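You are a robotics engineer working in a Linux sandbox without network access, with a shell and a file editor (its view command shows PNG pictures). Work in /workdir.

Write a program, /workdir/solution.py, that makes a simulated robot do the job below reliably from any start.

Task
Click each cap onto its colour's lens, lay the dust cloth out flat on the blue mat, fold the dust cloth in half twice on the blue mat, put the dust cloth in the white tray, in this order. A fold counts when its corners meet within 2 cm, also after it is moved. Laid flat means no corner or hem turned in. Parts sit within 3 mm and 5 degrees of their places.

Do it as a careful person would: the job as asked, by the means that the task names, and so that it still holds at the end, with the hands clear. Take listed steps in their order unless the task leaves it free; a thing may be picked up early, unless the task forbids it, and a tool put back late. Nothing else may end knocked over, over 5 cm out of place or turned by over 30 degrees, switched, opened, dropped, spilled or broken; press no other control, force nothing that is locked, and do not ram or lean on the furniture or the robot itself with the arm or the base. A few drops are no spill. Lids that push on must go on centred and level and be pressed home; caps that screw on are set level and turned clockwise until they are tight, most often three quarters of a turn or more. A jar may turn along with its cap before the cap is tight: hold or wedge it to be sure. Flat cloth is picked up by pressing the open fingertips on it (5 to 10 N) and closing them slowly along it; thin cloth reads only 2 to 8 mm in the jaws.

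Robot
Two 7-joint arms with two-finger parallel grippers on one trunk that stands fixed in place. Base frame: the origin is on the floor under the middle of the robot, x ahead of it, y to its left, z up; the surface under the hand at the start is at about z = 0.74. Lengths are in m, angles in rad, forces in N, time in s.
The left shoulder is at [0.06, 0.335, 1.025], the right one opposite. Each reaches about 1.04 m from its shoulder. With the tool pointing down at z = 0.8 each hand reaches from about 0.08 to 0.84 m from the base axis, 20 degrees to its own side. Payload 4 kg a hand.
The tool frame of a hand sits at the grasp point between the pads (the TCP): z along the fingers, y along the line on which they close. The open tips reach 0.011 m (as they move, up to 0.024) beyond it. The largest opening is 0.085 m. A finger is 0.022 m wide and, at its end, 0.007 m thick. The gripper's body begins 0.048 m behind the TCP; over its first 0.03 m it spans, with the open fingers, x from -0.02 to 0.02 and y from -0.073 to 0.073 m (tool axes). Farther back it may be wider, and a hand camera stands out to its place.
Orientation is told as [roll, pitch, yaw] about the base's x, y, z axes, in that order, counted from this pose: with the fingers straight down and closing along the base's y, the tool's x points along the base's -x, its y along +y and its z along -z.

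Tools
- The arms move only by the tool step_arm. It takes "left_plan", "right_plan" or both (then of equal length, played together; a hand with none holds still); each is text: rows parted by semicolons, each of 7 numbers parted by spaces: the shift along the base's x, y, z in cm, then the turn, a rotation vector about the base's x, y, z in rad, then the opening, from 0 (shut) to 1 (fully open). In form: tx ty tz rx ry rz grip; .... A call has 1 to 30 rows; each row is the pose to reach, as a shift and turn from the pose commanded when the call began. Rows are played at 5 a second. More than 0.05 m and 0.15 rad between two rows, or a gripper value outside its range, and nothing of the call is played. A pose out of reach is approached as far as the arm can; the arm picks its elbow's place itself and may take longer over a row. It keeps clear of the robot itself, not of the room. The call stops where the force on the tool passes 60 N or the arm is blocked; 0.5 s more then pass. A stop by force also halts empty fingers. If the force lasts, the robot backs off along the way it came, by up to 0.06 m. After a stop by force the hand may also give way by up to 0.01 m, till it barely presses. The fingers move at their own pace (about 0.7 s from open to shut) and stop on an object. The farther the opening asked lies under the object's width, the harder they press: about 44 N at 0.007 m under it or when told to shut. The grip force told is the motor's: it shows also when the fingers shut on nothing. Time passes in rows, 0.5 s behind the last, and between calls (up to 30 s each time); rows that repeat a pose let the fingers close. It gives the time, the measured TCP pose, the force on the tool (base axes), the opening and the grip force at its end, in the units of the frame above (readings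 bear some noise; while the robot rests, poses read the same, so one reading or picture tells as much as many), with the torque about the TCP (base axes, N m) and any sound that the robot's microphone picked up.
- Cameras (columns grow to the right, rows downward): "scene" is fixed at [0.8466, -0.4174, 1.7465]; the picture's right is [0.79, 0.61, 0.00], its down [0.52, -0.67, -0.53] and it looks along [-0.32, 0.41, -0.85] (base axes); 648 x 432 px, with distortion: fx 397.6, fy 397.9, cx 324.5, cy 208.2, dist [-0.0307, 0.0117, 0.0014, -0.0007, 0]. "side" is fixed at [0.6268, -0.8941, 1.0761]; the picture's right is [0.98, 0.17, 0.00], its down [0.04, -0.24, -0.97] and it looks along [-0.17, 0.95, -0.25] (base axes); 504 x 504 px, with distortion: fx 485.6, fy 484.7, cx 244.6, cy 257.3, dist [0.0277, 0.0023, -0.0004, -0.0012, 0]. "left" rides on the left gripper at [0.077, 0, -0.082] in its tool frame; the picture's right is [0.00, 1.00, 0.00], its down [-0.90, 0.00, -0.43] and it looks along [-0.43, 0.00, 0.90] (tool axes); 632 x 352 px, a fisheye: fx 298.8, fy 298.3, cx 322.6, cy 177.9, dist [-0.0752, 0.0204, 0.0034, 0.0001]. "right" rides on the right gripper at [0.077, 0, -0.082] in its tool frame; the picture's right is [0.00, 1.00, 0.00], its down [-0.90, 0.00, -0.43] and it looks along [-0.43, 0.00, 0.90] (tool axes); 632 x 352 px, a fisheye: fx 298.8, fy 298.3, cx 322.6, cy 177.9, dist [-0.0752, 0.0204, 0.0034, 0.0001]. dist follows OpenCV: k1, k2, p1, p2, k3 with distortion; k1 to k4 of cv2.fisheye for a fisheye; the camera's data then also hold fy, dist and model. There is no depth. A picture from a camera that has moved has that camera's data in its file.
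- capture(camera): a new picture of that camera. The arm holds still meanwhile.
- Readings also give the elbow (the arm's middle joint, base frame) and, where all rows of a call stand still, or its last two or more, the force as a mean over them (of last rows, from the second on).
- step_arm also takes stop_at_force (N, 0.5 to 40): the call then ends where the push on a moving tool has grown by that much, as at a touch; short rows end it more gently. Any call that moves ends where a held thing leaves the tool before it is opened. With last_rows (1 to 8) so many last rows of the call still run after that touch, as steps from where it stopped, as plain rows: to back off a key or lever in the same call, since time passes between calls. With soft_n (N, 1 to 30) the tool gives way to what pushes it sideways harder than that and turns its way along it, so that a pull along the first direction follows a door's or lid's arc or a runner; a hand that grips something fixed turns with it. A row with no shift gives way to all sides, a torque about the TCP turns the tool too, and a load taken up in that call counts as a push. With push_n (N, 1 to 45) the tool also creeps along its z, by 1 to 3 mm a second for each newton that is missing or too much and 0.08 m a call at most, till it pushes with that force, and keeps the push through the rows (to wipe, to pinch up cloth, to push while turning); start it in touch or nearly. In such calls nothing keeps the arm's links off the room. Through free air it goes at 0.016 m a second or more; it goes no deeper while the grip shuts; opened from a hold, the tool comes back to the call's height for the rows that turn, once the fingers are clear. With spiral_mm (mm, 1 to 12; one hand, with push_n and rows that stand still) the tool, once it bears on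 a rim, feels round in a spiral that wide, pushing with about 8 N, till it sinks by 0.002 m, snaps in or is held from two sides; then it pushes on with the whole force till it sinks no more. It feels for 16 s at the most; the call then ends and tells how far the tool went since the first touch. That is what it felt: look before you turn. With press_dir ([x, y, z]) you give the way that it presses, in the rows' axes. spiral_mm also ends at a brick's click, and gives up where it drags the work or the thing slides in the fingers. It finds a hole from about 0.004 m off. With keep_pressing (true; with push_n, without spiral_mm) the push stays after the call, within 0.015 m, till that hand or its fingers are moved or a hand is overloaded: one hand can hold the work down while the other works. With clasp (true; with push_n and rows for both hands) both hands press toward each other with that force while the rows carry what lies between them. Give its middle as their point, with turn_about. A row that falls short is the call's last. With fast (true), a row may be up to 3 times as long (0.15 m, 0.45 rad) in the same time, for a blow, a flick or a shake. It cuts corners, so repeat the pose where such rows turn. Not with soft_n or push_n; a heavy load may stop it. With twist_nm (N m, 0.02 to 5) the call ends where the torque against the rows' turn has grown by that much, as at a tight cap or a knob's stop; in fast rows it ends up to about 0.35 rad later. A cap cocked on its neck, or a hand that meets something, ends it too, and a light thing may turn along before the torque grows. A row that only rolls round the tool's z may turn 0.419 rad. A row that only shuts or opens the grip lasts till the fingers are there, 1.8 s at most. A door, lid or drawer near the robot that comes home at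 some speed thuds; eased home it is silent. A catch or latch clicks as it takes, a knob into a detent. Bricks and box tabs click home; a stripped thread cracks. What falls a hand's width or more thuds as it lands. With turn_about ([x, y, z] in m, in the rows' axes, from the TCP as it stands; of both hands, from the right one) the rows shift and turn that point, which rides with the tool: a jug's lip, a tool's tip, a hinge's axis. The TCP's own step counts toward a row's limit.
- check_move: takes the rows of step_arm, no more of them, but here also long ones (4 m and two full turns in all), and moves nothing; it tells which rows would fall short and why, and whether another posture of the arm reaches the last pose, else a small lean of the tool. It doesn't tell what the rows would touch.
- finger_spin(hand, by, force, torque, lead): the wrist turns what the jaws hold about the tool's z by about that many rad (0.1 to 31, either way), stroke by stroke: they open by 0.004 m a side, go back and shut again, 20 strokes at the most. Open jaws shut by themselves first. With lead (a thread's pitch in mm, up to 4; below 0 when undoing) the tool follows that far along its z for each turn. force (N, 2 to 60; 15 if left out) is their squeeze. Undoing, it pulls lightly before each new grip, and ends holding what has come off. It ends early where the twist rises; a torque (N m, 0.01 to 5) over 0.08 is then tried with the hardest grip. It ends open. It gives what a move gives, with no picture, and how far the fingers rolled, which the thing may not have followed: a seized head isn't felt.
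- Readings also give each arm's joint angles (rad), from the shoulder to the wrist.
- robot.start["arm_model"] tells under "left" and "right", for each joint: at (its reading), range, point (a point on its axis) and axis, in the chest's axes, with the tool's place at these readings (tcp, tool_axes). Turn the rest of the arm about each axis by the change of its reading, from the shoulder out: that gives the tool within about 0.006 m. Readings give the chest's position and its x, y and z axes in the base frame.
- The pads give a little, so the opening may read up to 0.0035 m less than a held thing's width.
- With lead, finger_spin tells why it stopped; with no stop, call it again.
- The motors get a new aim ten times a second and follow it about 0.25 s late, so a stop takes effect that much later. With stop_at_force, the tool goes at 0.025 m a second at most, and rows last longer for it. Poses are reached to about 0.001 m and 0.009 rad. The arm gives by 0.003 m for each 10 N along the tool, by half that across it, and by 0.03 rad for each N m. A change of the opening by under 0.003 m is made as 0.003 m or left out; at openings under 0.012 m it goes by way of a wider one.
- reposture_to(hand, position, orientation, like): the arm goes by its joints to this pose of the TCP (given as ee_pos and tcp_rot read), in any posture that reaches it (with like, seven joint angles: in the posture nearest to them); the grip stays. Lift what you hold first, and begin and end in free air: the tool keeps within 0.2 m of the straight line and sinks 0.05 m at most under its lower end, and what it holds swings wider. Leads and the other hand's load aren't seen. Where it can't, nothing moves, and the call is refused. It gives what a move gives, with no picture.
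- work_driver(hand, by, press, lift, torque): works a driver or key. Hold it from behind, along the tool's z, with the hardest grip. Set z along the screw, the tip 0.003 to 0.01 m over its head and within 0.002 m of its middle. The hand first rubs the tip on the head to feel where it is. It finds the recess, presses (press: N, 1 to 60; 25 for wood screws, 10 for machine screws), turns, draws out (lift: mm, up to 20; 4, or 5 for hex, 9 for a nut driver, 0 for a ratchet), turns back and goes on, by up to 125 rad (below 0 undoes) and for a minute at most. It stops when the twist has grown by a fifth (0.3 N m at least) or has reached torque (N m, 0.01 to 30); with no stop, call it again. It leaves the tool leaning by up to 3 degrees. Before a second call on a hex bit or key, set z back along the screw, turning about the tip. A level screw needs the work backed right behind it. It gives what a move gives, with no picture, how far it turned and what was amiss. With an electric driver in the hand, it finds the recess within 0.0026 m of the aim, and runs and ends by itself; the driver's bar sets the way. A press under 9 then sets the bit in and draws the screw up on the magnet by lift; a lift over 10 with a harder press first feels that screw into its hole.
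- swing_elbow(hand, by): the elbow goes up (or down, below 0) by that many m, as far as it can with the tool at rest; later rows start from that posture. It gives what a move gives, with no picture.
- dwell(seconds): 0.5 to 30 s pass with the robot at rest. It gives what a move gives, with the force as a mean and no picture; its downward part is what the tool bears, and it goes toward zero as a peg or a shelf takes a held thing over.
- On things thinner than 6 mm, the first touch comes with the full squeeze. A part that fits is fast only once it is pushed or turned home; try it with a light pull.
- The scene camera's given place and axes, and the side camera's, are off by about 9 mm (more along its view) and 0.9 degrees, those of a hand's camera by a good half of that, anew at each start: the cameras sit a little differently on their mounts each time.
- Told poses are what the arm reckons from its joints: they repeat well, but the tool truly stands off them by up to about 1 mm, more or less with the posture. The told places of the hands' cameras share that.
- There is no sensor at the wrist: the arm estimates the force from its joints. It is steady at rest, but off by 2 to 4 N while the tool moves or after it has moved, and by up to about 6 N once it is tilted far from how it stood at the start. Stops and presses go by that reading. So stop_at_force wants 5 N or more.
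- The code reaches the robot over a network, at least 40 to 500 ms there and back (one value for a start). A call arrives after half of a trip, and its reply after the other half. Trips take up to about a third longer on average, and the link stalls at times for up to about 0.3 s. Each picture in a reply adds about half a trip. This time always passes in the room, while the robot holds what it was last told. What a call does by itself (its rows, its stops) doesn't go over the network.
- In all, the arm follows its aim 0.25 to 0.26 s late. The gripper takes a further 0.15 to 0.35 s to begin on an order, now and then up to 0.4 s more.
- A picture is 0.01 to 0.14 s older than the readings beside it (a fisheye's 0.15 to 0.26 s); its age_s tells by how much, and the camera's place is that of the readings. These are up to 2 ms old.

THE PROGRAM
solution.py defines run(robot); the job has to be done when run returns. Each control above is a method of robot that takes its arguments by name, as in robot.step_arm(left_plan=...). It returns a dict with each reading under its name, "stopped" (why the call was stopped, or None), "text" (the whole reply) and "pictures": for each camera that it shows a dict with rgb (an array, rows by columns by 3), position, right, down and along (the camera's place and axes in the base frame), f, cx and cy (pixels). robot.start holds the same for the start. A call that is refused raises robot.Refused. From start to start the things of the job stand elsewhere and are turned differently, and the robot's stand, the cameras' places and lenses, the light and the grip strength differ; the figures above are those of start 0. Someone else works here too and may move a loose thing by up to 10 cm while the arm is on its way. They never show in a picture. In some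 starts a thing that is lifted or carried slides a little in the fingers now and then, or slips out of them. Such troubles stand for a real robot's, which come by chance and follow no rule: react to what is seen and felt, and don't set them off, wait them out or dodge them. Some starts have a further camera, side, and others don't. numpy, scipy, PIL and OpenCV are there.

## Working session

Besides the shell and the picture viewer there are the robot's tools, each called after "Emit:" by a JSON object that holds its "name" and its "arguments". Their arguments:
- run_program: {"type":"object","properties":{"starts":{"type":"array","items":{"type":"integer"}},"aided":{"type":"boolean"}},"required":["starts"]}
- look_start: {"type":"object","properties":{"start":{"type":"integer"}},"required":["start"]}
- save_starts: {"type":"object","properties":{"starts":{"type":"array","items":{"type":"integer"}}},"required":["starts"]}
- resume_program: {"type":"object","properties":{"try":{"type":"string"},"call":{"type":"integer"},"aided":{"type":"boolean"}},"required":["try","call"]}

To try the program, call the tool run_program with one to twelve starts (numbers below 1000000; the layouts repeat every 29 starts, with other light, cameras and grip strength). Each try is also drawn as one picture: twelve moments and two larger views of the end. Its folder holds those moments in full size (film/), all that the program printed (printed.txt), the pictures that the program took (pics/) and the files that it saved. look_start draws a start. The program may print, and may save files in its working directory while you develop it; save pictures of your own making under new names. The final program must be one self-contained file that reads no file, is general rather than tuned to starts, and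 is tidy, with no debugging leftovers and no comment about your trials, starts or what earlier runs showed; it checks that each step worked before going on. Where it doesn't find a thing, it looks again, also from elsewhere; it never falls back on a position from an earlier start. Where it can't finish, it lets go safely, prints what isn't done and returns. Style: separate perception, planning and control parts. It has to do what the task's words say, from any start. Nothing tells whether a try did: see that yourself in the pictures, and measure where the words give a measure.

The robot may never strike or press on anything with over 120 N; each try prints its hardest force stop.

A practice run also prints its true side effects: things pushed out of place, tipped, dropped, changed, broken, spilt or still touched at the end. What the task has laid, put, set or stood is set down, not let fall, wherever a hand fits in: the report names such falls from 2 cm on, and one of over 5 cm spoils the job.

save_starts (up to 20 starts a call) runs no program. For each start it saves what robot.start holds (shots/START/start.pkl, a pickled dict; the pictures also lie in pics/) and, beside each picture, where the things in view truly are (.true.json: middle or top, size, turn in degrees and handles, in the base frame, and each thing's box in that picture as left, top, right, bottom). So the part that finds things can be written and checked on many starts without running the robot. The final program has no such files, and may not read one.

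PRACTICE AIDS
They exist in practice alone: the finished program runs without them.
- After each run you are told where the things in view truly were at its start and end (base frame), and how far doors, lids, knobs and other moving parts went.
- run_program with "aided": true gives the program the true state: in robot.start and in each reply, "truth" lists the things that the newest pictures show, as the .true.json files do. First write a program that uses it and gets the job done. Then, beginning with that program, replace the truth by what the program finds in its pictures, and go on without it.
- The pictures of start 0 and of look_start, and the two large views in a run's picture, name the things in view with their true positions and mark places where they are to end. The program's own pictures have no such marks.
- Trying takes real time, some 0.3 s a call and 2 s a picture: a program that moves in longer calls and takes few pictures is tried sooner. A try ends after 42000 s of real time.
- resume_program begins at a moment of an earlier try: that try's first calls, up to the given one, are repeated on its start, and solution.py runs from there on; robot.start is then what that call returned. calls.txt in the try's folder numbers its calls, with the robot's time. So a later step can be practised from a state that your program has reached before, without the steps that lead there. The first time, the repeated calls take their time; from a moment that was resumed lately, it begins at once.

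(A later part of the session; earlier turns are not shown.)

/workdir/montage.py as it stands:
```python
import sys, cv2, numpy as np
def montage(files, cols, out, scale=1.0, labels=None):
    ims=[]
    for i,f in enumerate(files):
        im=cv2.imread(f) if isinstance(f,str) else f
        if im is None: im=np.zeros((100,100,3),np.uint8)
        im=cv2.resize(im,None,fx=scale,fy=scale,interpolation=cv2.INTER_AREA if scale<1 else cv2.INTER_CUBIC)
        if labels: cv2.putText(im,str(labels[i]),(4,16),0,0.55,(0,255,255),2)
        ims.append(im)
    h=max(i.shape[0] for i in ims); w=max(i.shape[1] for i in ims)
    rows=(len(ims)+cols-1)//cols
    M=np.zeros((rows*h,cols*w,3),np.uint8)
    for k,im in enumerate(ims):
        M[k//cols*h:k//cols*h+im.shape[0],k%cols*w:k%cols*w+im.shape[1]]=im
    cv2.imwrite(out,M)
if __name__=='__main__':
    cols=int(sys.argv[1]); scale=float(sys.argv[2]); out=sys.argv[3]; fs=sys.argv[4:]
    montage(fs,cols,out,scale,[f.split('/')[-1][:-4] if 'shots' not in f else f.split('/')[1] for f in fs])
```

Emit:
{"name": "run_program", "arguments": {"starts": [1012,1013,1014,1015,1016,1017,1018,1019,1020,1021,1022,1023]}}

```text
start 1012: the program ran to its end; ended at 527 s after 242 calls; force stops 0; side effects: none; picture: runs/188_start1012/film.png
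truly, at the start (base frame, m): purple lens cap middle [0.732, -0.282, 0.746], turned 120.0 degrees; red lens cap middle [0.648, -0.287, 0.746], turned -174.0 degrees; yellow lens cap middle [0.447, -0.266, 0.746], turned -52.0 degrees; green lens cap middle [0.497, -0.421, 0.746], turned 167.0 degrees; blue lens cap middle [0.566, -0.297, 0.746], turned -166.0 degrees; dust cloth middle [0.639, 0.078, 0.751], its own corners [[0.485, -0.102, 0.743], [0.642, -0.056, 0.743], [0.8, 0.25, 0.761], [0.658, 0.205, 0.743]], 39% lying open; blue mat top [0.675, 0.09, 0.742], turned -90.0 degrees; white tray top [0.68, 0.485, 0.744], turned -87.0 degrees; chamber cover middle [0.58, -0.47, 0.757], turned -90.0 degrees; scrap tray middle [0.72, -0.47, 0.751], turned -90.0 degrees; microscope leaflet middle [0.901, -0.39, 0.873], turned 90.0 degrees
truly, at the end (base frame, m): purple lens cap middle [0.503, -0.22, 0.776], turned 121.0 degrees; red lens cap middle [0.555, -0.22, 0.782], turned -162.0 degrees; yellow lens cap middle [0.611, -0.22, 0.79], turned -16.0 degrees; green lens cap middle [0.67, -0.22, 0.778], turned 153.0 degrees; blue lens cap middle [0.733, -0.22, 0.786], turned -97.0 degrees; dust cloth middle [0.674, 0.483, 0.748], its own corners [[0.569, 0.54, 0.746], [0.568, 0.541, 0.751], [0.57, 0.532, 0.752], [0.575, 0.541, 0.745]], 26% lying open; blue mat top [0.675, 0.09, 0.742], turned -90.0 degrees; white tray top [0.68, 0.485, 0.744], turned -87.0 degrees; chamber cover middle [0.58, -0.47, 0.757], turned -90.0 degrees; white tray middle [0.68, 0.485, 0.755], turned -87.0 degrees; scrap tray middle [0.72, -0.47, 0.751], turned -90.0 degrees
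Done: the lenses are capped and the folded cloth is in the tray.

start 1013: the program ran to its end; ended at 443 s after 255 calls; force stops 0; side effects: none; picture: runs/188_start1013/film.png
truly, at the start (base frame, m): purple lens cap middle [0.71, -0.295, 0.746], turned 78.0 degrees; red lens cap middle [0.644, -0.343, 0.746], turned -46.0 degrees; yellow lens cap middle [0.477, -0.295, 0.746], turned 17.0 degrees; green lens cap middle [0.766, -0.296, 0.746], turned -117.0 degrees; blue lens cap middle [0.505, -0.397, 0.746], turned -24.0 degrees; dust cloth middle [0.619, 0.116, 0.751], its own corners [[0.493, -0.085, 0.743], [0.639, -0.018, 0.743], [0.752, 0.31, 0.761], [0.619, 0.244, 0.743]], 39% lying open; blue mat top [0.675, 0.09, 0.742], turned -90.0 degrees; white tray top [0.662, 0.487, 0.744], turned -97.0 degrees; chamber cover middle [0.58, -0.47, 0.757], turned -90.0 degrees; scrap tray middle [0.72, -0.47, 0.751], turned -90.0 degrees
truly, at the end (base frame, m): purple lens cap middle [0.503, -0.22, 0.776], turned 78.0 degrees; red lens cap middle [0.555, -0.22, 0.782], turned -70.0 degrees; yellow lens cap middle [0.611, -0.22, 0.79], turned 4.0 degrees; green lens cap middle [0.67, -0.22, 0.778], turned -111.0 degrees; blue lens cap middle [0.733, -0.22, 0.786], turned 21.0 degrees; dust cloth middle [0.657, 0.487, 0.748], its own corners [[0.565, 0.563, 0.746], [0.566, 0.566, 0.748], [0.566, 0.559, 0.752], [0.57, 0.563, 0.745]], 27% lying open; blue mat top [0.675, 0.09, 0.742], turned -90.0 degrees; white tray top [0.662, 0.487, 0.744], turned -97.0 degrees; chamber cover middle [0.58, -0.47, 0.757], turned -90.0 degrees; white tray middle [0.662, 0.487, 0.755], turned -97.0 degrees; scrap tray middle [0.72, -0.47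, 0.751], turned -90.0 degrees
Done: the lenses are capped and the folded cloth is in the tray.

start 1014: the program ran to its end; ended at 440 s after 242 calls; force stops 0; side effects: none; picture: runs/188_start1014/film.png
truly, at the start (base frame, m): purple lens cap middle [0.635, -0.489, 0.746], turned -63.0 degrees; red lens cap middle [0.568, -0.475, 0.746], turned -62.0 degrees; yellow lens cap middle [0.488, -0.599, 0.746], turned -70.0 degrees; green lens cap middle [0.743, -0.475, 0.746], turned -71.0 degrees; blue lens cap middle [0.467, -0.454, 0.746], turned -40.0 degrees; dust cloth middle [0.683, -0.044, 0.751], its own corners [[0.55, -0.241, 0.743], [0.7, -0.178, 0.743], [0.824, 0.144, 0.762], [0.687, 0.083, 0.743]], 38% lying open; blue mat top [0.675, -0.06, 0.742], turned -90.0 degrees; white tray top [0.69, 0.333, 0.744], turned -93.0 degrees; chamber cover middle [0.58, -0.62, 0.757], turned -90.0 degrees; scrap tray middle [0.72, -0.62, 0.751], turned -90.0 degrees; microscope leaflet middle [0.901, -0.54, 0.873], turned 90.0 degrees
truly, at the end (base frame, m): purple lens cap middle [0.503, -0.37, 0.776], turned -51.0 degrees; red lens cap middle [0.555, -0.37, 0.782], turned -90.0 degrees; yellow lens cap middle [0.611, -0.37, 0.79], turned -81.0 degrees; green lens cap middle [0.67, -0.37, 0.778], turned -43.0 degrees; blue lens cap middle [0.733, -0.37, 0.786], turned 0.0 degrees; dust cloth middle [0.682, 0.332, 0.75], its own corners [[0.587, 0.404, 0.746], [0.588, 0.406, 0.751], [0.59, 0.4, 0.753], [0.591, 0.404, 0.745]], 26% lying open; blue mat top [0.675, -0.06, 0.742], turned -90.0 degrees; white tray top [0.69, 0.333, 0.744], turned -93.0 degrees; white tray middle [0.69, 0.333, 0.755], turned -93.0 degrees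; chamber cover middle [0.58, -0.62, 0.757], turned -90.0 degrees; scrap tray middle [0.72, -0.62, 0.751], turned -90.0 degrees
Done: the lenses are capped and the folded cloth is in the tray.

start 1015: the program ran to its end; ended at 528 s after 252 calls; force stops 0; side effects: none; picture: runs/188_start1015/film.png
truly, at the start (base frame, m): purple lens cap middle [0.678, -0.304, 0.746], turned -99.0 degrees; red lens cap middle [0.549, -0.31, 0.746], turned -93.0 degrees; yellow lens cap middle [0.474, -0.306, 0.746], turned -72.0 degrees; green lens cap middle [0.754, -0.298, 0.746], turned -80.0 degrees; blue lens cap middle [0.472, -0.378, 0.746], turned 99.0 degrees; dust cloth middle [0.632, 0.123, 0.751], its own corners [[0.472, -0.053, 0.743], [0.631, -0.012, 0.743], [0.796, 0.29, 0.761], [0.654, 0.249, 0.743]], 39% lying open; blue mat top [0.675, 0.09, 0.742], turned -90.0 degrees; white tray top [0.618, 0.49, 0.744], turned -83.0 degrees; chamber cover middle [0.58, -0.47, 0.757], turned -90.0 degrees
truly, at the end (base frame, m): purple lens cap middle [0.503, -0.22, 0.776], turned -93.0 degrees; red lens cap middle [0.555, -0.22, 0.782], turned -76.0 degrees; yellow lens cap middle [0.611, -0.22, 0.79], turned -78.0 degrees; green lens cap middle [0.67, -0.22, 0.778], turned -63.0 degrees; blue lens cap middle [0.733, -0.22, 0.786], turned 120.0 degrees; dust cloth middle [0.611, 0.488, 0.748], its own corners [[0.505, 0.542, 0.746], [0.505, 0.544, 0.748], [0.507, 0.539, 0.75], [0.51, 0.542, 0.745]], 27% lying open; blue mat top [0.675, 0.09, 0.742], turned -90.0 degrees; white tray top [0.618, 0.49, 0.744], turned -83.0 degrees; chamber cover middle [0.58, -0.47, 0.757], turned -90.0 degrees; white tray middle [0.618, 0.49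, 0.755], turned -83.0 degrees; scrap tray middle [0.72, -0.47, 0.751], turned -90.0 degrees
blue cap: it was not between the fingers
Done: the lenses are capped and the folded cloth is in the tray.

start 1016: the program ran to its end; ended at 448 s after 245 calls; force stops 0; side effects: none; picture: runs/188_start1016/film.png
truly, at the start (base frame, m): purple lens cap middle [0.628, -0.434, 0.746], turned 169.0 degrees; red lens cap middle [0.605, -0.488, 0.746], turned 172.0 degrees; yellow lens cap middle [0.453, -0.407, 0.746], turned 108.0 degrees; green lens cap middle [0.717, -0.48, 0.746], turned 87.0 degrees; blue lens cap middle [0.522, -0.451, 0.746], turned 7.0 degrees; dust cloth middle [0.711, -0.026, 0.751], its own corners [[0.548, -0.199, 0.743], [0.708, -0.161, 0.743], [0.881, 0.137, 0.761], [0.736, 0.1, 0.743]], 39% lying open; blue mat top [0.675, -0.06, 0.742], turned -90.0 degrees; white tray top [0.643, 0.329, 0.744], turned -85.0 degrees; chamber cover middle [0.58, -0.62, 0.757], turned -90.0 degrees
truly, at the end (base frame, m): purple lens cap middle [0.503, -0.37, 0.776], turned -180.0 degrees; red lens cap middle [0.555, -0.37, 0.782], turned 149.0 degrees; yellow lens cap middle [0.611, -0.37, 0.79], turned 148.0 degrees; green lens cap middle [0.67, -0.37, 0.778], turned 132.0 degrees; blue lens cap middle [0.733, -0.37, 0.786], turned 82.0 degrees; dust cloth middle [0.636, 0.326, 0.748], its own corners [[0.529, 0.38, 0.746], [0.526, 0.381, 0.748], [0.53, 0.375, 0.752], [0.537, 0.379, 0.745]], 27% lying open; blue mat top [0.675, -0.06, 0.742], turned -90.0 degrees; white tray top [0.643, 0.329, 0.744], turned -85.0 degrees; white tray middle [0.643, 0.329, 0.755], turned -85.0 degrees; chamber cover middle [0.58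, -0.62, 0.757], turned -90.0 degrees; scrap tray middle [0.72, -0.62, 0.751], turned -90.0 degrees
Done: the lenses are capped and the folded cloth is in the tray.

start 1017: the program ran to its end; ended at 510 s after 236 calls; force stops 0; side effects: none; picture: runs/188_start1017/film.png
truly, at the start (base frame, m): purple lens cap middle [0.605, -0.489, 0.746], turned 126.0 degrees; red lens cap middle [0.674, -0.447, 0.746], turned -110.0 degrees; yellow lens cap middle [0.461, -0.474, 0.746], turned 21.0 degrees; green lens cap middle [0.743, -0.454, 0.746], turned -83.0 degrees; blue lens cap middle [0.536, -0.446, 0.746], turned -97.0 degrees; dust cloth middle [0.643, -0.078, 0.751], its own corners [[0.497, -0.265, 0.743], [0.652, -0.212, 0.743], [0.798, 0.099, 0.763], [0.656, 0.049, 0.743]], 39% lying open; blue mat top [0.675, -0.06, 0.742], turned -90.0 degrees; white tray top [0.658, 0.339, 0.744], turned -93.0 degrees; chamber cover middle [0.58, -0.62, 0.757], turned -90.0 degrees
truly, at the end (base frame, m): purple lens cap middle [0.503, -0.37, 0.776], turned 147.0 degrees; red lens cap middle [0.555, -0.37, 0.782], turned -128.0 degrees; yellow lens cap middle [0.611, -0.37, 0.79], turned 27.0 degrees; green lens cap middle [0.67, -0.37, 0.778], turned -61.0 degrees; blue lens cap middle [0.733, -0.37, 0.786], turned -74.0 degrees; dust cloth middle [0.653, 0.339, 0.748], its own corners [[0.554, 0.406, 0.747], [0.555, 0.408, 0.751], [0.556, 0.402, 0.753], [0.557, 0.404, 0.745]], 27% lying open; blue mat top [0.675, -0.06, 0.742], turned -90.0 degrees; white tray top [0.658, 0.339, 0.744], turned -93.0 degrees; white tray middle [0.658, 0.339, 0.755], turned -93.0 degrees; chamber cover middle [0.58, -0.62, 0.757], turned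 -90.0 degrees; scrap tray middle [0.72, -0.62, 0.751], turned -90.0 degrees
Done: the lenses are capped and the folded cloth is in the tray.

start 1018: the program ran to its end; ended at 462 s after 242 calls; force stops 0; side effects: none; picture: runs/188_start1018/film.png
truly, at the start (base frame, m): purple lens cap middle [0.68, -0.404, 0.746], turned -147.0 degrees; red lens cap middle [0.59, -0.352, 0.746], turned 109.0 degrees; yellow lens cap middle [0.658, -0.336, 0.746], turned -20.0 degrees; green lens cap middle [0.749, -0.363, 0.746], turned -108.0 degrees; blue lens cap middle [0.487, -0.395, 0.746], turned -19.0 degrees; dust cloth middle [0.631, 0.083, 0.751], its own corners [[0.51, -0.122, 0.743], [0.657, -0.049, 0.743], [0.758, 0.28, 0.761], [0.627, 0.211, 0.743]], 38% lying open; blue mat top [0.675, 0.04, 0.742], turned -90.0 degrees; white tray top [0.673, 0.436, 0.744], turned -91.0 degrees; chamber cover middle [0.58, -0.52, 0.757], turned -90.0 degrees
truly, at the end (base frame, m): purple lens cap middle [0.503, -0.27, 0.776], turned -177.0 degrees; red lens cap middle [0.555, -0.27, 0.782], turned 107.0 degrees; yellow lens cap middle [0.611, -0.27, 0.79], turned -15.0 degrees; green lens cap middle [0.67, -0.27, 0.778], turned -115.0 degrees; blue lens cap middle [0.733, -0.27, 0.786], turned 78.0 degrees; dust cloth middle [0.666, 0.445, 0.75], its own corners [[0.561, 0.498, 0.745], [0.561, 0.498, 0.749], [0.563, 0.492, 0.752], [0.566, 0.501, 0.745]], 26% lying open; blue mat top [0.675, 0.04, 0.742], turned -90.0 degrees; white tray top [0.673, 0.436, 0.744], turned -91.0 degrees; chamber cover middle [0.58, -0.52, 0.757], turned -90.0 degrees; white tray middle [0.673, 0.436, 0.755], turned -91.0 degrees; scrap tray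 middle [0.72, -0.52, 0.751], turned -90.0 degrees
Done: the lenses are capped and the folded cloth is in the tray.

start 1019: the program ran to its end; ended at 468 s after 256 calls; force stops 0; side effects: none; picture: runs/188_start1019/film.png
truly, at the start (base frame, m): purple lens cap middle [0.671, -0.426, 0.746], turned -11.0 degrees; red lens cap middle [0.643, -0.478, 0.746], turned -110.0 degrees; yellow lens cap middle [0.497, -0.482, 0.746], turned 124.0 degrees; green lens cap middle [0.738, -0.486, 0.746], turned -13.0 degrees; blue lens cap middle [0.562, -0.482, 0.746], turned -177.0 degrees; dust cloth middle [0.682, -0.032, 0.751], its own corners [[0.506, -0.194, 0.743], [0.668, -0.167, 0.743], [0.862, 0.118, 0.761], [0.715, 0.091, 0.743]], 39% lying open; blue mat top [0.675, -0.06, 0.742], turned -90.0 degrees; white tray top [0.59, 0.328, 0.744], turned -94.0 degrees; chamber cover middle [0.58, -0.62, 0.757], turned -90.0 degrees; scrap tray middle [0.72, -0.62, 0.751], turned -90.0 degrees
truly, at the end (base frame, m): purple lens cap middle [0.503, -0.37, 0.776], turned 1.0 degrees; red lens cap middle [0.555, -0.37, 0.782], turned -128.0 degrees; yellow lens cap middle [0.611, -0.37, 0.79], turned 161.0 degrees; green lens cap middle [0.67, -0.37, 0.778], turned 30.0 degrees; blue lens cap middle [0.733, -0.37, 0.786], turned -98.0 degrees; dust cloth middle [0.585, 0.331, 0.749], its own corners [[0.488, 0.398, 0.747], [0.489, 0.4, 0.748], [0.487, 0.393, 0.752], [0.489, 0.398, 0.745]], 28% lying open; blue mat top [0.675, -0.06, 0.742], turned -90.0 degrees; white tray top [0.59, 0.328, 0.744], turned -94.0 degrees; white tray middle [0.59, 0.328, 0.755], turned -94.0 degrees; chamber cover middle [0.58, -0.62, 0.757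], turned -90.0 degrees; scrap tray middle [0.72, -0.62, 0.751], turned -90.0 degrees
yellow cap: it was not between the fingers
Done: the lenses are capped and the folded cloth is in the tray.

start 1020: the program ran to its end; ended at 453 s after 242 calls; force stops 0; side effects: none; picture: runs/188_start1020/film.png
truly, at the start (base frame, m): purple lens cap middle [0.689, -0.5, 0.746], turned -97.0 degrees; red lens cap middle [0.638, -0.474, 0.746], turned -36.0 degrees; yellow lens cap middle [0.476, -0.456, 0.746], turned 136.0 degrees; green lens cap middle [0.747, -0.465, 0.746], turned 13.0 degrees; blue lens cap middle [0.55, -0.464, 0.746], turned -94.0 degrees; dust cloth middle [0.68, -0.08, 0.751], its own corners [[0.527, -0.262, 0.743], [0.684, -0.214, 0.743], [0.839, 0.092, 0.763], [0.696, 0.047, 0.743]], 39% lying open; blue mat top [0.675, -0.06, 0.742], turned -90.0 degrees; white tray top [0.597, 0.33, 0.744], turned -93.0 degrees; chamber cover middle [0.58, -0.62, 0.757], turned -90.0 degrees; scrap tray middle [0.72, -0.62, 0.751], turned -90.0 degrees; white tray middle [0.597, 0.33, 0.755], turned -93.0 degrees
truly, at the end (base frame, m): purple lens cap middle [0.503, -0.37, 0.776], turned -80.0 degrees; red lens cap middle [0.555, -0.37, 0.782], turned -72.0 degrees; yellow lens cap middle [0.611, -0.37, 0.79], turned 138.0 degrees; green lens cap middle [0.67, -0.37, 0.778], turned 35.0 degrees; blue lens cap middle [0.733, -0.37, 0.786], turned -67.0 degrees; dust cloth middle [0.591, 0.329, 0.75], its own corners [[0.492, 0.396, 0.746], [0.494, 0.4, 0.75], [0.497, 0.395, 0.751], [0.497, 0.393, 0.745]], 26% lying open; blue mat top [0.675, -0.06, 0.742], turned -90.0 degrees; white tray top [0.597, 0.33, 0.744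], turned -93.0 degrees; white tray middle [0.597, 0.33, 0.755], turned -93.0 degrees; chamber cover middle [0.58, -0.62, 0.757], turned -90.0 degrees; scrap tray middle [0.72, -0.62, 0.751], turned -90.0 degrees
Done: the lenses are capped and the folded cloth is in the tray.

start 1021: the program ran to its end; ended at 488 s after 263 calls; force stops 0; side effects: none; picture: runs/188_start1021/film.png
truly, at the start (base frame, m): purple lens cap middle [0.639, -0.476, 0.746], turned -38.0 degrees; red lens cap middle [0.642, -0.535, 0.746], turned 106.0 degrees; yellow lens cap middle [0.476, -0.527, 0.746], turned -172.0 degrees; green lens cap middle [0.753, -0.498, 0.746], turned -91.0 degrees; blue lens cap middle [0.537, -0.498, 0.746], turned -89.0 degrees; dust cloth middle [0.678, -0.07, 0.751], its own corners [[0.54, -0.264, 0.743], [0.694, -0.205, 0.743], [0.821, 0.115, 0.762], [0.683, 0.057, 0.743]], 39% lying open; blue mat top [0.675, -0.11, 0.742], turned -90.0 degrees; white tray top [0.72, 0.288, 0.744], turned -89.0 degrees; chamber cover middle [0.58, -0.67, 0.757], turned -90.0 degrees
truly, at the end (base frame, m): purple lens cap middle [0.503, -0.42, 0.776], turned -38.0 degrees; red lens cap middle [0.555, -0.42, 0.782], turned 54.0 degrees; yellow lens cap middle [0.611, -0.42, 0.791], turned -176.0 degrees; green lens cap middle [0.67, -0.42, 0.778], turned -79.0 degrees; blue lens cap middle [0.733, -0.42, 0.786], turned -67.0 degrees; dust cloth middle [0.716, 0.289, 0.751], its own corners [[0.608, 0.346, 0.746], [0.609, 0.343, 0.748], [0.613, 0.339, 0.751], [0.618, 0.343, 0.745]], 26% lying open; blue mat top [0.675, -0.11, 0.742], turned -90.0 degrees; white tray top [0.72, 0.288, 0.744], turned -89.0 degrees;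 white tray middle [0.72, 0.288, 0.755], turned -89.0 degrees; chamber cover middle [0.58, -0.67, 0.757], turned -90.0 degrees; scrap tray middle [0.72, -0.67, 0.751], turned -90.0 degrees
red cap: it left the fingers on the way
Done: the lenses are capped and the folded cloth is in the tray.

start 1022: the program ran to its end; ended at 403 s after 242 calls; force stops 0; side effects: none; picture: runs/188_start1022/film.png
truly, at the start (base frame, m): purple lens cap middle [0.68, -0.535, 0.746], turned -69.0 degrees; red lens cap middle [0.608, -0.531, 0.746], turned 180.0 degrees; yellow lens cap middle [0.454, -0.494, 0.746], turned 151.0 degrees; green lens cap middle [0.766, -0.503, 0.746], turned -88.0 degrees; blue lens cap middle [0.524, -0.535, 0.746], turned -81.0 degrees; dust cloth middle [0.64, -0.094, 0.751], its own corners [[0.561, -0.318, 0.743], [0.692, -0.219, 0.743], [0.725, 0.125, 0.762], [0.61, 0.031, 0.743]], 39% lying open; blue mat top [0.675, -0.11, 0.742], turned -90.0 degrees; white tray top [0.675, 0.291, 0.744], turned -87.0 degrees; chamber cover middle [0.58, -0.67, 0.757], turned -90.0 degrees
truly, at the end (base frame, m): purple lens cap middle [0.503, -0.42, 0.776], turned -52.0 degrees; red lens cap middle [0.555, -0.42, 0.782], turned 151.0 degrees; yellow lens cap middle [0.611, -0.42, 0.79], turned 163.0 degrees; green lens cap middle [0.67, -0.42, 0.778], turned -89.0 degrees; blue lens cap middle [0.733, -0.42, 0.786], turned -30.0 degrees; dust cloth middle [0.67, 0.29, 0.752], its own corners [[0.569, 0.345, 0.747], [0.563, 0.342, 0.748], [0.567, 0.345, 0.751], [0.57, 0.34, 0.745]], 26% lying open; blue mat top [0.675, -0.11, 0.742], turned -90.0 degrees; white tray top [0.675, 0.291, 0.744], turned -87.0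 degrees; white tray middle [0.675, 0.291, 0.755], turned -87.0 degrees; chamber cover middle [0.58, -0.67, 0.757], turned -90.0 degrees; scrap tray middle [0.72, -0.67, 0.751], turned -90.0 degrees
Done: the lenses are capped and the folded cloth is in the tray.

start 1023: the program ran to its end; ended at 400 s after 259 calls; force stops 0; side effects: none; picture: runs/188_start1023/film.png
truly, at the start (base frame, m): purple lens cap middle [0.692, -0.31, 0.746], turned 9.0 degrees; red lens cap middle [0.477, -0.403, 0.746], turned -41.0 degrees; yellow lens cap middle [0.51, -0.294, 0.746], turned -5.0 degrees; green lens cap middle [0.762, -0.327, 0.746], turned 72.0 degrees; blue lens cap middle [0.573, -0.312, 0.746], turned -97.0 degrees; dust cloth middle [0.673, 0.112, 0.751], its own corners [[0.528, -0.075, 0.743], [0.683, -0.023, 0.743], [0.826, 0.291, 0.76], [0.685, 0.24, 0.743]], 39% lying open; blue mat top [0.675, 0.09, 0.742], turned -90.0 degrees; white tray top [0.592, 0.49, 0.744], turned -88.0 degrees; chamber cover middle [0.58, -0.47, 0.757], turned -90.0 degrees
truly, at the end (base frame, m): purple lens cap middle [0.503, -0.22, 0.776], turned -1.0 degrees; red lens cap middle [0.555, -0.22, 0.782], turned -41.0 degrees; yellow lens cap middle [0.611, -0.22, 0.79], turned 0.0 degrees; green lens cap middle [0.67, -0.22, 0.778], turned 78.0 degrees; blue lens cap middle [0.733, -0.22, 0.786], turned -57.0 degrees; dust cloth middle [0.583, 0.487, 0.748], its own corners [[0.482, 0.55, 0.746], [0.481, 0.552, 0.752], [0.483, 0.545, 0.754], [0.488, 0.548, 0.745]], 27% lying open; blue mat top [0.675, 0.09, 0.742], turned -90.0 degrees; white tray top [0.592, 0.49, 0.744], turned -88.0 degrees; chamber cover middle [0.58, -0.47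, 0.757], turned -90.0 degrees; white tray middle [0.592, 0.49, 0.755], turned -88.0 degrees; scrap tray middle [0.72, -0.47, 0.751], turned -90.0 degrees
blue cap: it has slid in the fingers
Done: the lenses are capped and the folded cloth is in the tray.
```

```bash
cd /workdir && cp solution.py dev/solution_188.py && cp -r src src_bak_188 && cat > dev/t24.py <<'E'
import numpy as np
K={1012:[[569,540,746],[568,541,751],[570,532,752],[575,541,745]],1013:[[565,563,746],[566,566,748],[566,559,752],[570,563,745]],
1014:[[587,404,746],[588,406,751],[590,400,753],[591,404,745]],1015:[[505,542,746],[505,544,748],[507,539,750],[510,542,745]],
1016:[[529,380,746],[526,381,748],[530,375,752],[537,379,745]],1017:[[554,406,747],[555,408,751],[556,402,753],[557,404,745]],
1018:[[561,498,745],[561,498,749],[563,492,752],[566,501,745]],1019:[[488,398,747],[489,400,748],[487,393,752],[489,398,745]],
1020:[[492,396,746],[494,400,750],[497,395,751],[497,393,745]],1021:[[608,346,746],[609,343,748],[613,339,751],[618,343,745]],
1022:[[569,345,747],[563,342,748],[567,345,751],[570,340,745]],1023:[[482,550,746],[481,552,752],[483,545,754],[488,548,745]]}
print({s:int(round(np.linalg.norm(np.array(k)[:,None]-np.array(k)[None],axis=2).max())) for s,k in K.items()})
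E
python3 dev/t24.py; for s in 1012 1013; do ls runs/188_start$s/pics/*.png | tail -22 | xargs -n1 basename | tr '\n' ' '; echo; done
```

```text
{1012: 12, 1013: 9, 1014: 9, 1015: 7, 1016: 12, 1017: 8, 1018: 12, 1019: 9, 1020: 9, 1021: 10, 1022: 8, 1023: 11}
180_right.png 187_left.png 191_left.png 204_left.png 205_right.png 214_left.png 215_right.png 220_left.png 221_right.png 225_left.png 226_right.png 234_right.png 243_left.png 244_right.png 247_left.png 248_right.png 256_left.png 257_right.png 261_left.png 267_left.png 276_left.png 284_left.png 
189_right.png 196_left.png 200_left.png 213_left.png 214_right.png 223_left.png 224_right.png 228_left.png 229_right.png 234_left.png 235_right.png 243_right.png 252_left.png 253_right.png 256_left.png 257_right.png 265_left.png 266_right.png 270_left.png 276_left.png 285_left.png 292_left.png 
```

```bash
cd /workdir && F=""; for s in $(seq 1012 1023); do P=($(ls runs/188_start$s/pics/*.png | tail -22)); F="$F ${P[5]} ${P[6]} ${P[11]} ${P[17]} ${P[21]}"; done; python3 montage.py 5 0.45 v/m.png $F
```

```text
(no output)
```

View /workdir/v/m.png

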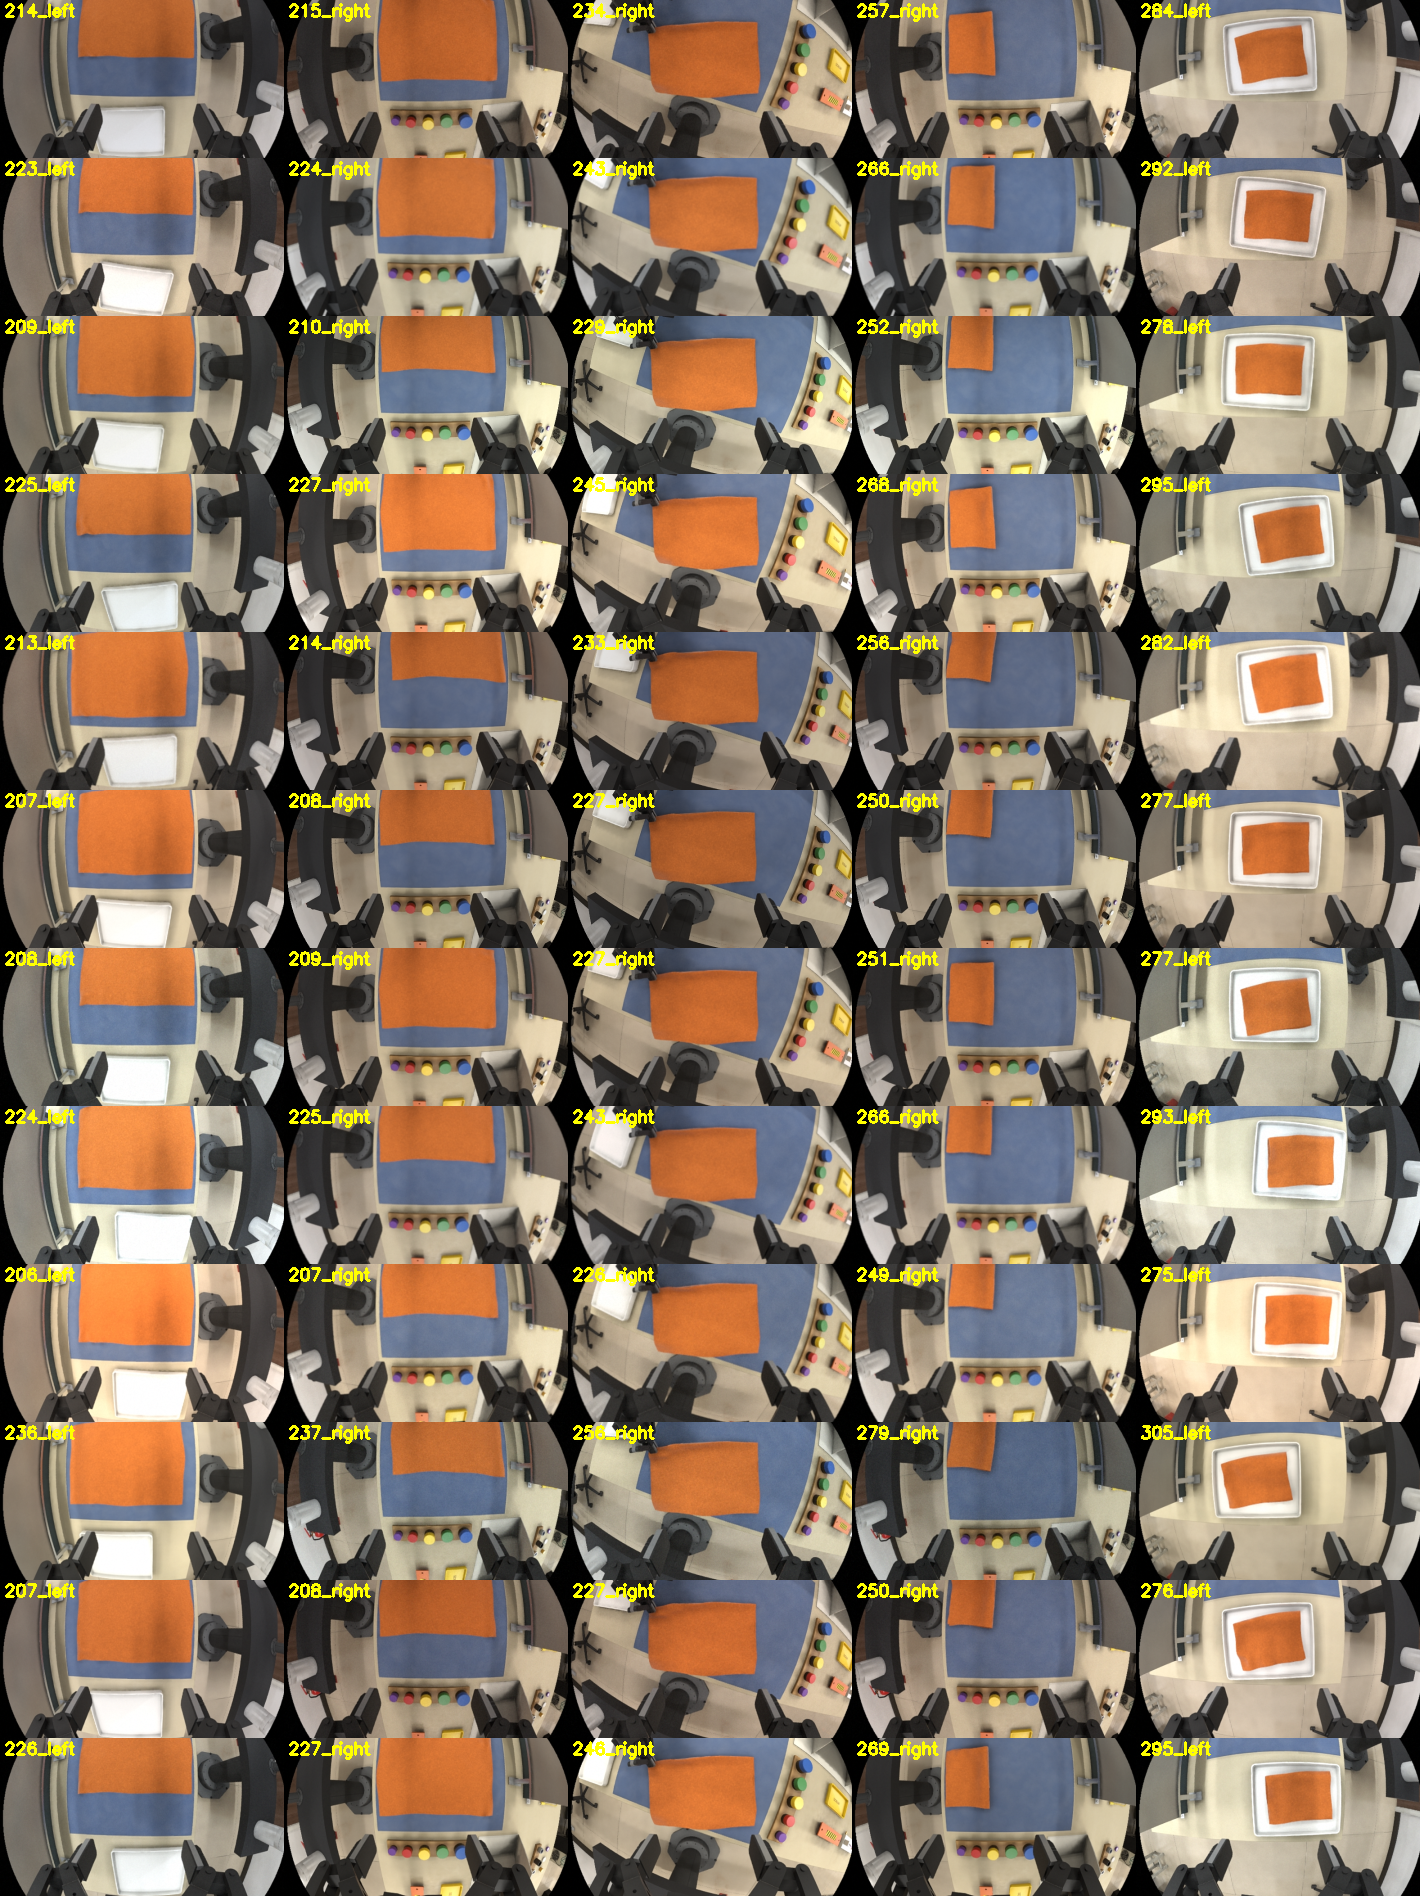

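View /workdir/runs/188_start1021/film.png

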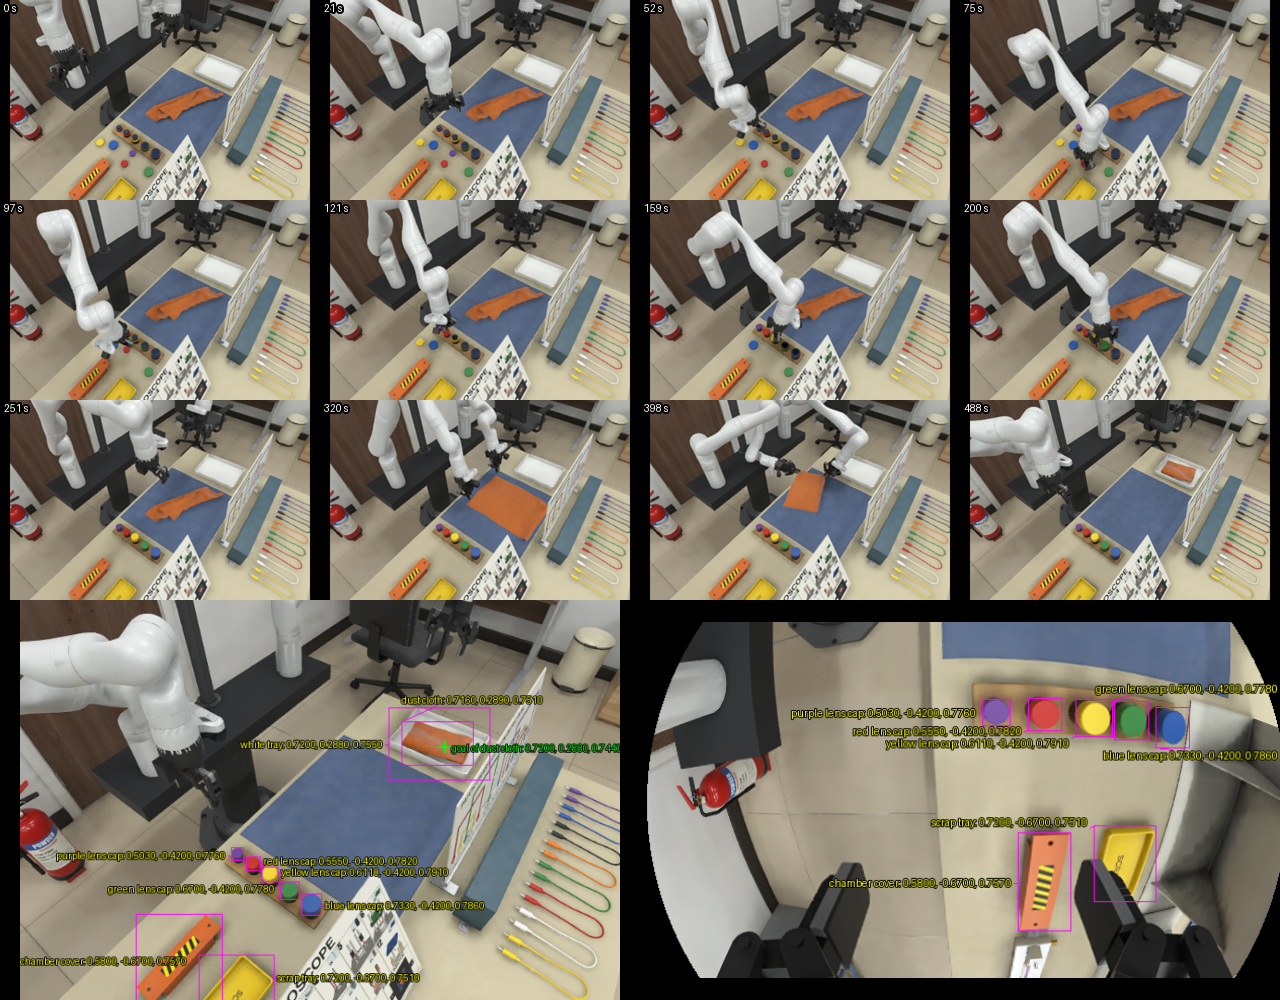

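```bash
cd /workdir && cat src/00_head.py | head -40; cat src/40_capjob.py src/60_run.py | grep -v "# DEV"; for s in 1015 1019; do ls runs/188_start$s/pics/*right.png | head -36 | xargs -n1 basename | sed 's/_right.png//' | tr '\n' ' '; echo; done
```

```text
"""Caps the lenses, spreads the dust cloth, folds it twice and puts it in the tray."""
import re
from collections import namedtuple
from contextlib import suppress
from itertools import product

import cv2
import numpy as np
from scipy import ndimage
from scipy.spatial.transform import Rotation

HANDS = ("left", "right")
SIDE = {"left": 1, "right": -1}
UP = np.array([0.0, 0.0, 1.0])
TABLE_Z = 0.74
MAT_Z = 0.742

DEBUG = {}  # DEV
Pose = namedtuple("Pose", "p R grip")


class Trouble(Exception):
    """A step did not go as planned."""


# A picture that shows too little ends a step as well, by leaving a measurement without data.
SETBACKS = (Trouble, ValueError, IndexError)


def unit(v):
    v = np.asarray(v, float)
    return v / np.linalg.norm(v)


def heading(angle):
    return np.array([np.cos(angle), np.sin(angle)])


def azimuth(v):
    return float(np.arctan2(v[1], v[0]))

# ---------------------------------------------------------------------------
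# Control: the caps
# ---------------------------------------------------------------------------

DOWNWARD = [0, 0, -1]


class Capping:
    """The right hand puts each cap on its lens."""

    hand = "right"

    def __init__(self, arms, site):
        self.arms, self.mat = arms, site.mats[self.hand]
        front, side = self.mat.x - self.mat.length / 2, self.mat.y - self.mat.width / 2
        chart = Chart((front - 0.03, side - 0.4), (front + 0.44, side + 0.03), 0.002)
        views = site.views[self.hand][1:]
        self.lenses = find_lenses(views, chart, self.mat)
        if len(self.lenses) < len(CAP_COLOURS):
            site.visit({self.hand: search_poses(self.mat, (front + 0.1, side - 0.05))[:3]})
            self.lenses = {**find_lenses(site.views[self.hand][-3:], chart, self.mat), **self.lenses}
        if not self.lenses:
            raise Trouble("the lenses are not in sight")
        lenses = list(self.lenses.values())
        self.caps = {colour: cap for colour in CAP_COLOURS if (cap := agreed_cap(views, colour, lenses))}
        self.obstacles = Obstacles(chart, clutter(views, chart) & (chart.xy[..., 0] > front), lenses, self.caps.values())
        self.carry_z = max(lens.top for lens in lenses) + 0.018
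        # The middle of the held cap's underside, in the tool frame.
        self.offset = None
        self.failed_yaws = {colour: [] for colour in CAP_COLOURS}

    def cap_all(self):
        """Gives the colours that are left undone."""
        return [colour for colour in CAP_COLOURS if colour not in self.lenses or not self.cap(colour)]

    def cap(self, colour):
        for _ in range(8):
            try:
                self.pick(colour)
                self.put_on(colour)
                return True
            except SETBACKS as trouble:
                print(f"{colour} cap: {trouble}")
                with suppress(*SETBACKS):
                    self.let_go(colour)
        return False

    def let_go(self, colour):
        if self.arms.holds(self.hand):
            self.put_back(colour)
        self.rise()

    def move(self, pose, **options):
        return self.arms.follow([{self.hand: pose}], **options)

    def set_grip(self, grip):
        self.move(self.arms.pose(self.hand)._replace(grip=grip))

    def look(self):
        return self.arms.look(self.hand)[0]

    def rise(self):
        now = self.arms.pose(self.hand)
        self.move(now._replace(p=point(now.p, max(now.p[2], self.carry_z + TIP_AHEAD + 0.003))))

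    def yaw_for(self, colour, pose_at, failed=()):
        others = [cap for name, cap in self.caps.items() if name != colour]
        return best_yaw(self.hand, pose_at, lambda *shape: self.obstacles.clearance(*shape, others),
                        self.arms.winding(self.hand), failed)

    def search(self, colour):
        """Looks from above, and from several places, for a cap that is not where it was."""
        self.rise()
        near = self.caps.pop(colour).xy if colour in self.caps else self.lenses[colour].xy
        poses = search_poses(self.mat, near)
        poses[:2] = sorted(poses[:2], key=lambda pose: abs(winding(self.hand, pose) - self.arms.winding(self.hand)))
        for pose in poses:
            self.arms.travel({self.hand: pose})
            view = self.look()
            self.caps.update({name: found[0] for name in [*self.caps, colour]
                              if (found := find_caps(view, name, self.lenses.values()))})
            if colour in self.caps:
                return
        raise Trouble("it is not in sight")

    def pick(self, colour):
        if colour not in self.caps:
            self.search(colour)
        cap = self.caps[colour]
        grip, middle = cap_grip(cap), point(cap.xy, TABLE_Z)
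        yaw = self.yaw_for(colour, lambda yaw: cap_pose(middle, yaw, grip), self.failed_yaws[colour])
        self.arms.travel({self.hand: cap_pose(point(cap.xy, self.carry_z), yaw, grip)})
        if not self.grasp(colour, middle, yaw):
            self.search(colour)
            if np.linalg.norm(self.caps[colour].xy - cap.xy) < 0.005:
                self.failed_yaws[colour].append(yaw)
            raise Trouble("it was not between the fingers")
        self.rise()

    def grasp(self, colour, middle, yaw):
        """Lowers the open fingers round a cap and shuts them if it is still there; tells whether they have it."""
        cap = self.caps[colour]
        down = cap_pose(middle, yaw, 2 * cap.radius / FULL_OPENING)._replace(grip=cap_grip(cap))
        self.move(down._replace(p=down.p + 0.025 * UP))
        self.move(down, stop_at_force=8)
        middle = middle + max(0, self.arms.pose(self.hand).p[2] - down.p[2] - 0.001) * UP
        there = cap_near(self.look(), colour, middle, cap.radius)
        if there is None or np.linalg.norm(there - middle) > 0.005:
            return False
        self.clasp(middle)
        there = cap_near(self.look(), colour, middle, cap.radius)
        if there is None or abs(self.arms.width(self.hand) - 2 * cap.radius) > 0.004:
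            self.set_grip(down.grip)
            return False
        self.note_offset(there)
        return True

    def note_offset(self, middle):
        pose = self.arms.pose(self.hand)
        self.offset = (middle - pose.p) @ pose.R

    def clasp(self, middle):
        self.note_offset(middle)
        self.set_grip(0)

    def held_at(self, middle, R):
        return Pose(middle - R @ self.offset, R, 0)

    def put_on(self, colour):
        """Carries the held cap to its lens and clicks it on."""
        lens, cap = self.lenses[colour], self.caps[colour]
        grip = cap_grip(cap)
        R = tool(self.yaw_for(colour, lambda yaw: cap_pose(point(lens.xy, lens.top + 0.015), yaw, grip)), CAP_TILT)
        above = point(lens.xy, self.carry_z)
        self.arms.travel({self.hand: self.held_at(above, R)})
        there = cap_near(self.look(), colour, above, cap.radius)
        if self.arms.width(self.hand) < cap.radius:
            self.set_grip(grip)
            self.search(colour)
            raise Trouble("it left the fingers on the way")
        if there is None or np.linalg.norm(there - above) > 0.0035:
            raise Trouble("it has slid in the fingers")
        snaps = self.arms.snaps
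        if not self.seat(lens, R):
            raise Trouble("it did not find its seat")
        self.set_grip(grip)
        self.rise()
        if self.arms.snaps == snaps:
            self.press_home(colour)
        seat = cap_seat(self.look(), colour, lens)
        if seat == "home" or seat == "proud" and self.arms.snaps > snaps:
            del self.caps[colour]
        elif seat == "proud":
            self.take_off(colour)
            raise Trouble("it sat askew")
        else:
            self.search(colour)
            raise Trouble("it is not on its lens")

    def seat(self, lens, R):
        """Feels for the barrel with the held cap; tells whether the cap has sunk over it."""
        for _ in range(2):
            self.move(self.held_at(point(lens.xy, lens.top + 0.003), R))
            self.arms.play({self.hand: [self.arms.pose(self.hand)] * 12}, push_n=14, press_dir=DOWNWARD, spiral_mm=5)
            depth = lens.top - (self.arms.pose(self.hand).p + R @ self.offset)[2]
            if depth > 0.005:
                return True
        return False

    def put_back(self, colour):
        """Sets the held cap down where it was first taken from, which levels it again."""
        self.rise()
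        middle, grip = point(self.caps[colour].xy, TABLE_Z), cap_grip(self.caps[colour])
        R = tool(self.yaw_for(colour, lambda yaw: cap_pose(middle, yaw, grip)), CAP_TILT)
        self.arms.travel({self.hand: self.held_at(point(middle, self.carry_z), R)})
        self.move(self.held_at(middle + 0.025 * UP, R))
        self.move(self.held_at(middle - 0.004 * UP, R), stop_at_force=8)
        self.set_grip(grip)
        self.search(colour)

    def take_off(self, colour):
        """Lifts a cap that sits askew off its lens and sets it down."""
        lens, grip = self.lenses[colour], cap_grip(self.caps[colour])
        middle = point(lens.xy, lens.shoulder + 0.004)
        pose = cap_pose(middle, self.yaw_for(colour, lambda yaw: cap_pose(middle + 0.025 * UP, yaw, grip)), grip)
        self.arms.travel({self.hand: pose._replace(p=pose.p + 0.04 * UP)})
        self.move(pose, stop_at_force=8)
        self.clasp(middle)
        self.put_back(colour)

    def press_home(self, colour):
        """Presses on a cap with the shut fingertips, harder each time, till it snaps."""
        lens, snaps = self.lenses[colour], self.arms.snaps
        top = point(lens.xy, lens.shoulder + CAP_HEIGHT + 0.002)
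        yaw = self.yaw_for(colour, lambda yaw: pressing_pose(top + 0.015 * UP, yaw))
        self.set_grip(0)
        self.arms.travel({self.hand: pressing_pose(top + 0.015 * UP, yaw)})
        self.move(pressing_pose(top - 0.01 * UP, yaw), stop_at_force=8)
        self.arms.play({self.hand: [self.arms.pose(self.hand)] * 10}, push_n=45, press_dir=DOWNWARD, keep_pressing=True)
        if self.arms.snaps == snaps:
            now = self.arms.pose(self.hand)
            with suppress(Trouble):
                self.move(now._replace(p=now.p - 0.0035 * UP), step=0.001)
        self.move(pressing_pose(top + 0.02 * UP, yaw))
        self.move(cap_pose(top + 0.025 * UP, yaw, 1))



# ---------------------------------------------------------------------------
# The job
# ---------------------------------------------------------------------------

def cap_lenses(arms, site):
    """Gives the colours that are left undone."""
    try:
        return Capping(arms, site).cap_all()
    except SETBACKS as trouble:
        print(f"caps: {trouble}")
        return CAP_COLOURS


def run(robot):
    arms = Arms(robot)
    try:
        site = Site(arms)
    except SETBACKS as trouble:
        print(f"Not done: any of the job, as {trouble}.")
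        return
    undone = [f"the {colour} cap" for colour in cap_lenses(arms, site)]
    undone += ClothWork(arms, site).finish()
    print(f"Not done: {', '.join(undone)}." if undone else "Done: the lenses are capped and the folded cloth is in the tray.")
000 004 009 015 020 026 030 035 052 058 062 067 082 088 092 097 112 118 121 126 140 146 150 157 160 165 178 184 187 192 217 227 232 238 245 256 
000 004 009 014 019 025 029 034 049 055 059 064 079 085 089 096 100 104 118 124 127 132 146 150 156 159 164 177 183 186 190 215 225 230 236 243 
```

```bash
cd /workdir && A=runs/188_start1015/pics; B=runs/188_start1019/pics; python3 montage.py 3 0.7 v/m.png $A/140_right.png $A/146_right.png $A/150_right.png $B/079_right.png $B/085_right.png $B/089_right.png; grep -il "thud" runs/188_start*/* 2>/dev/null
```

```text
(no output)
```

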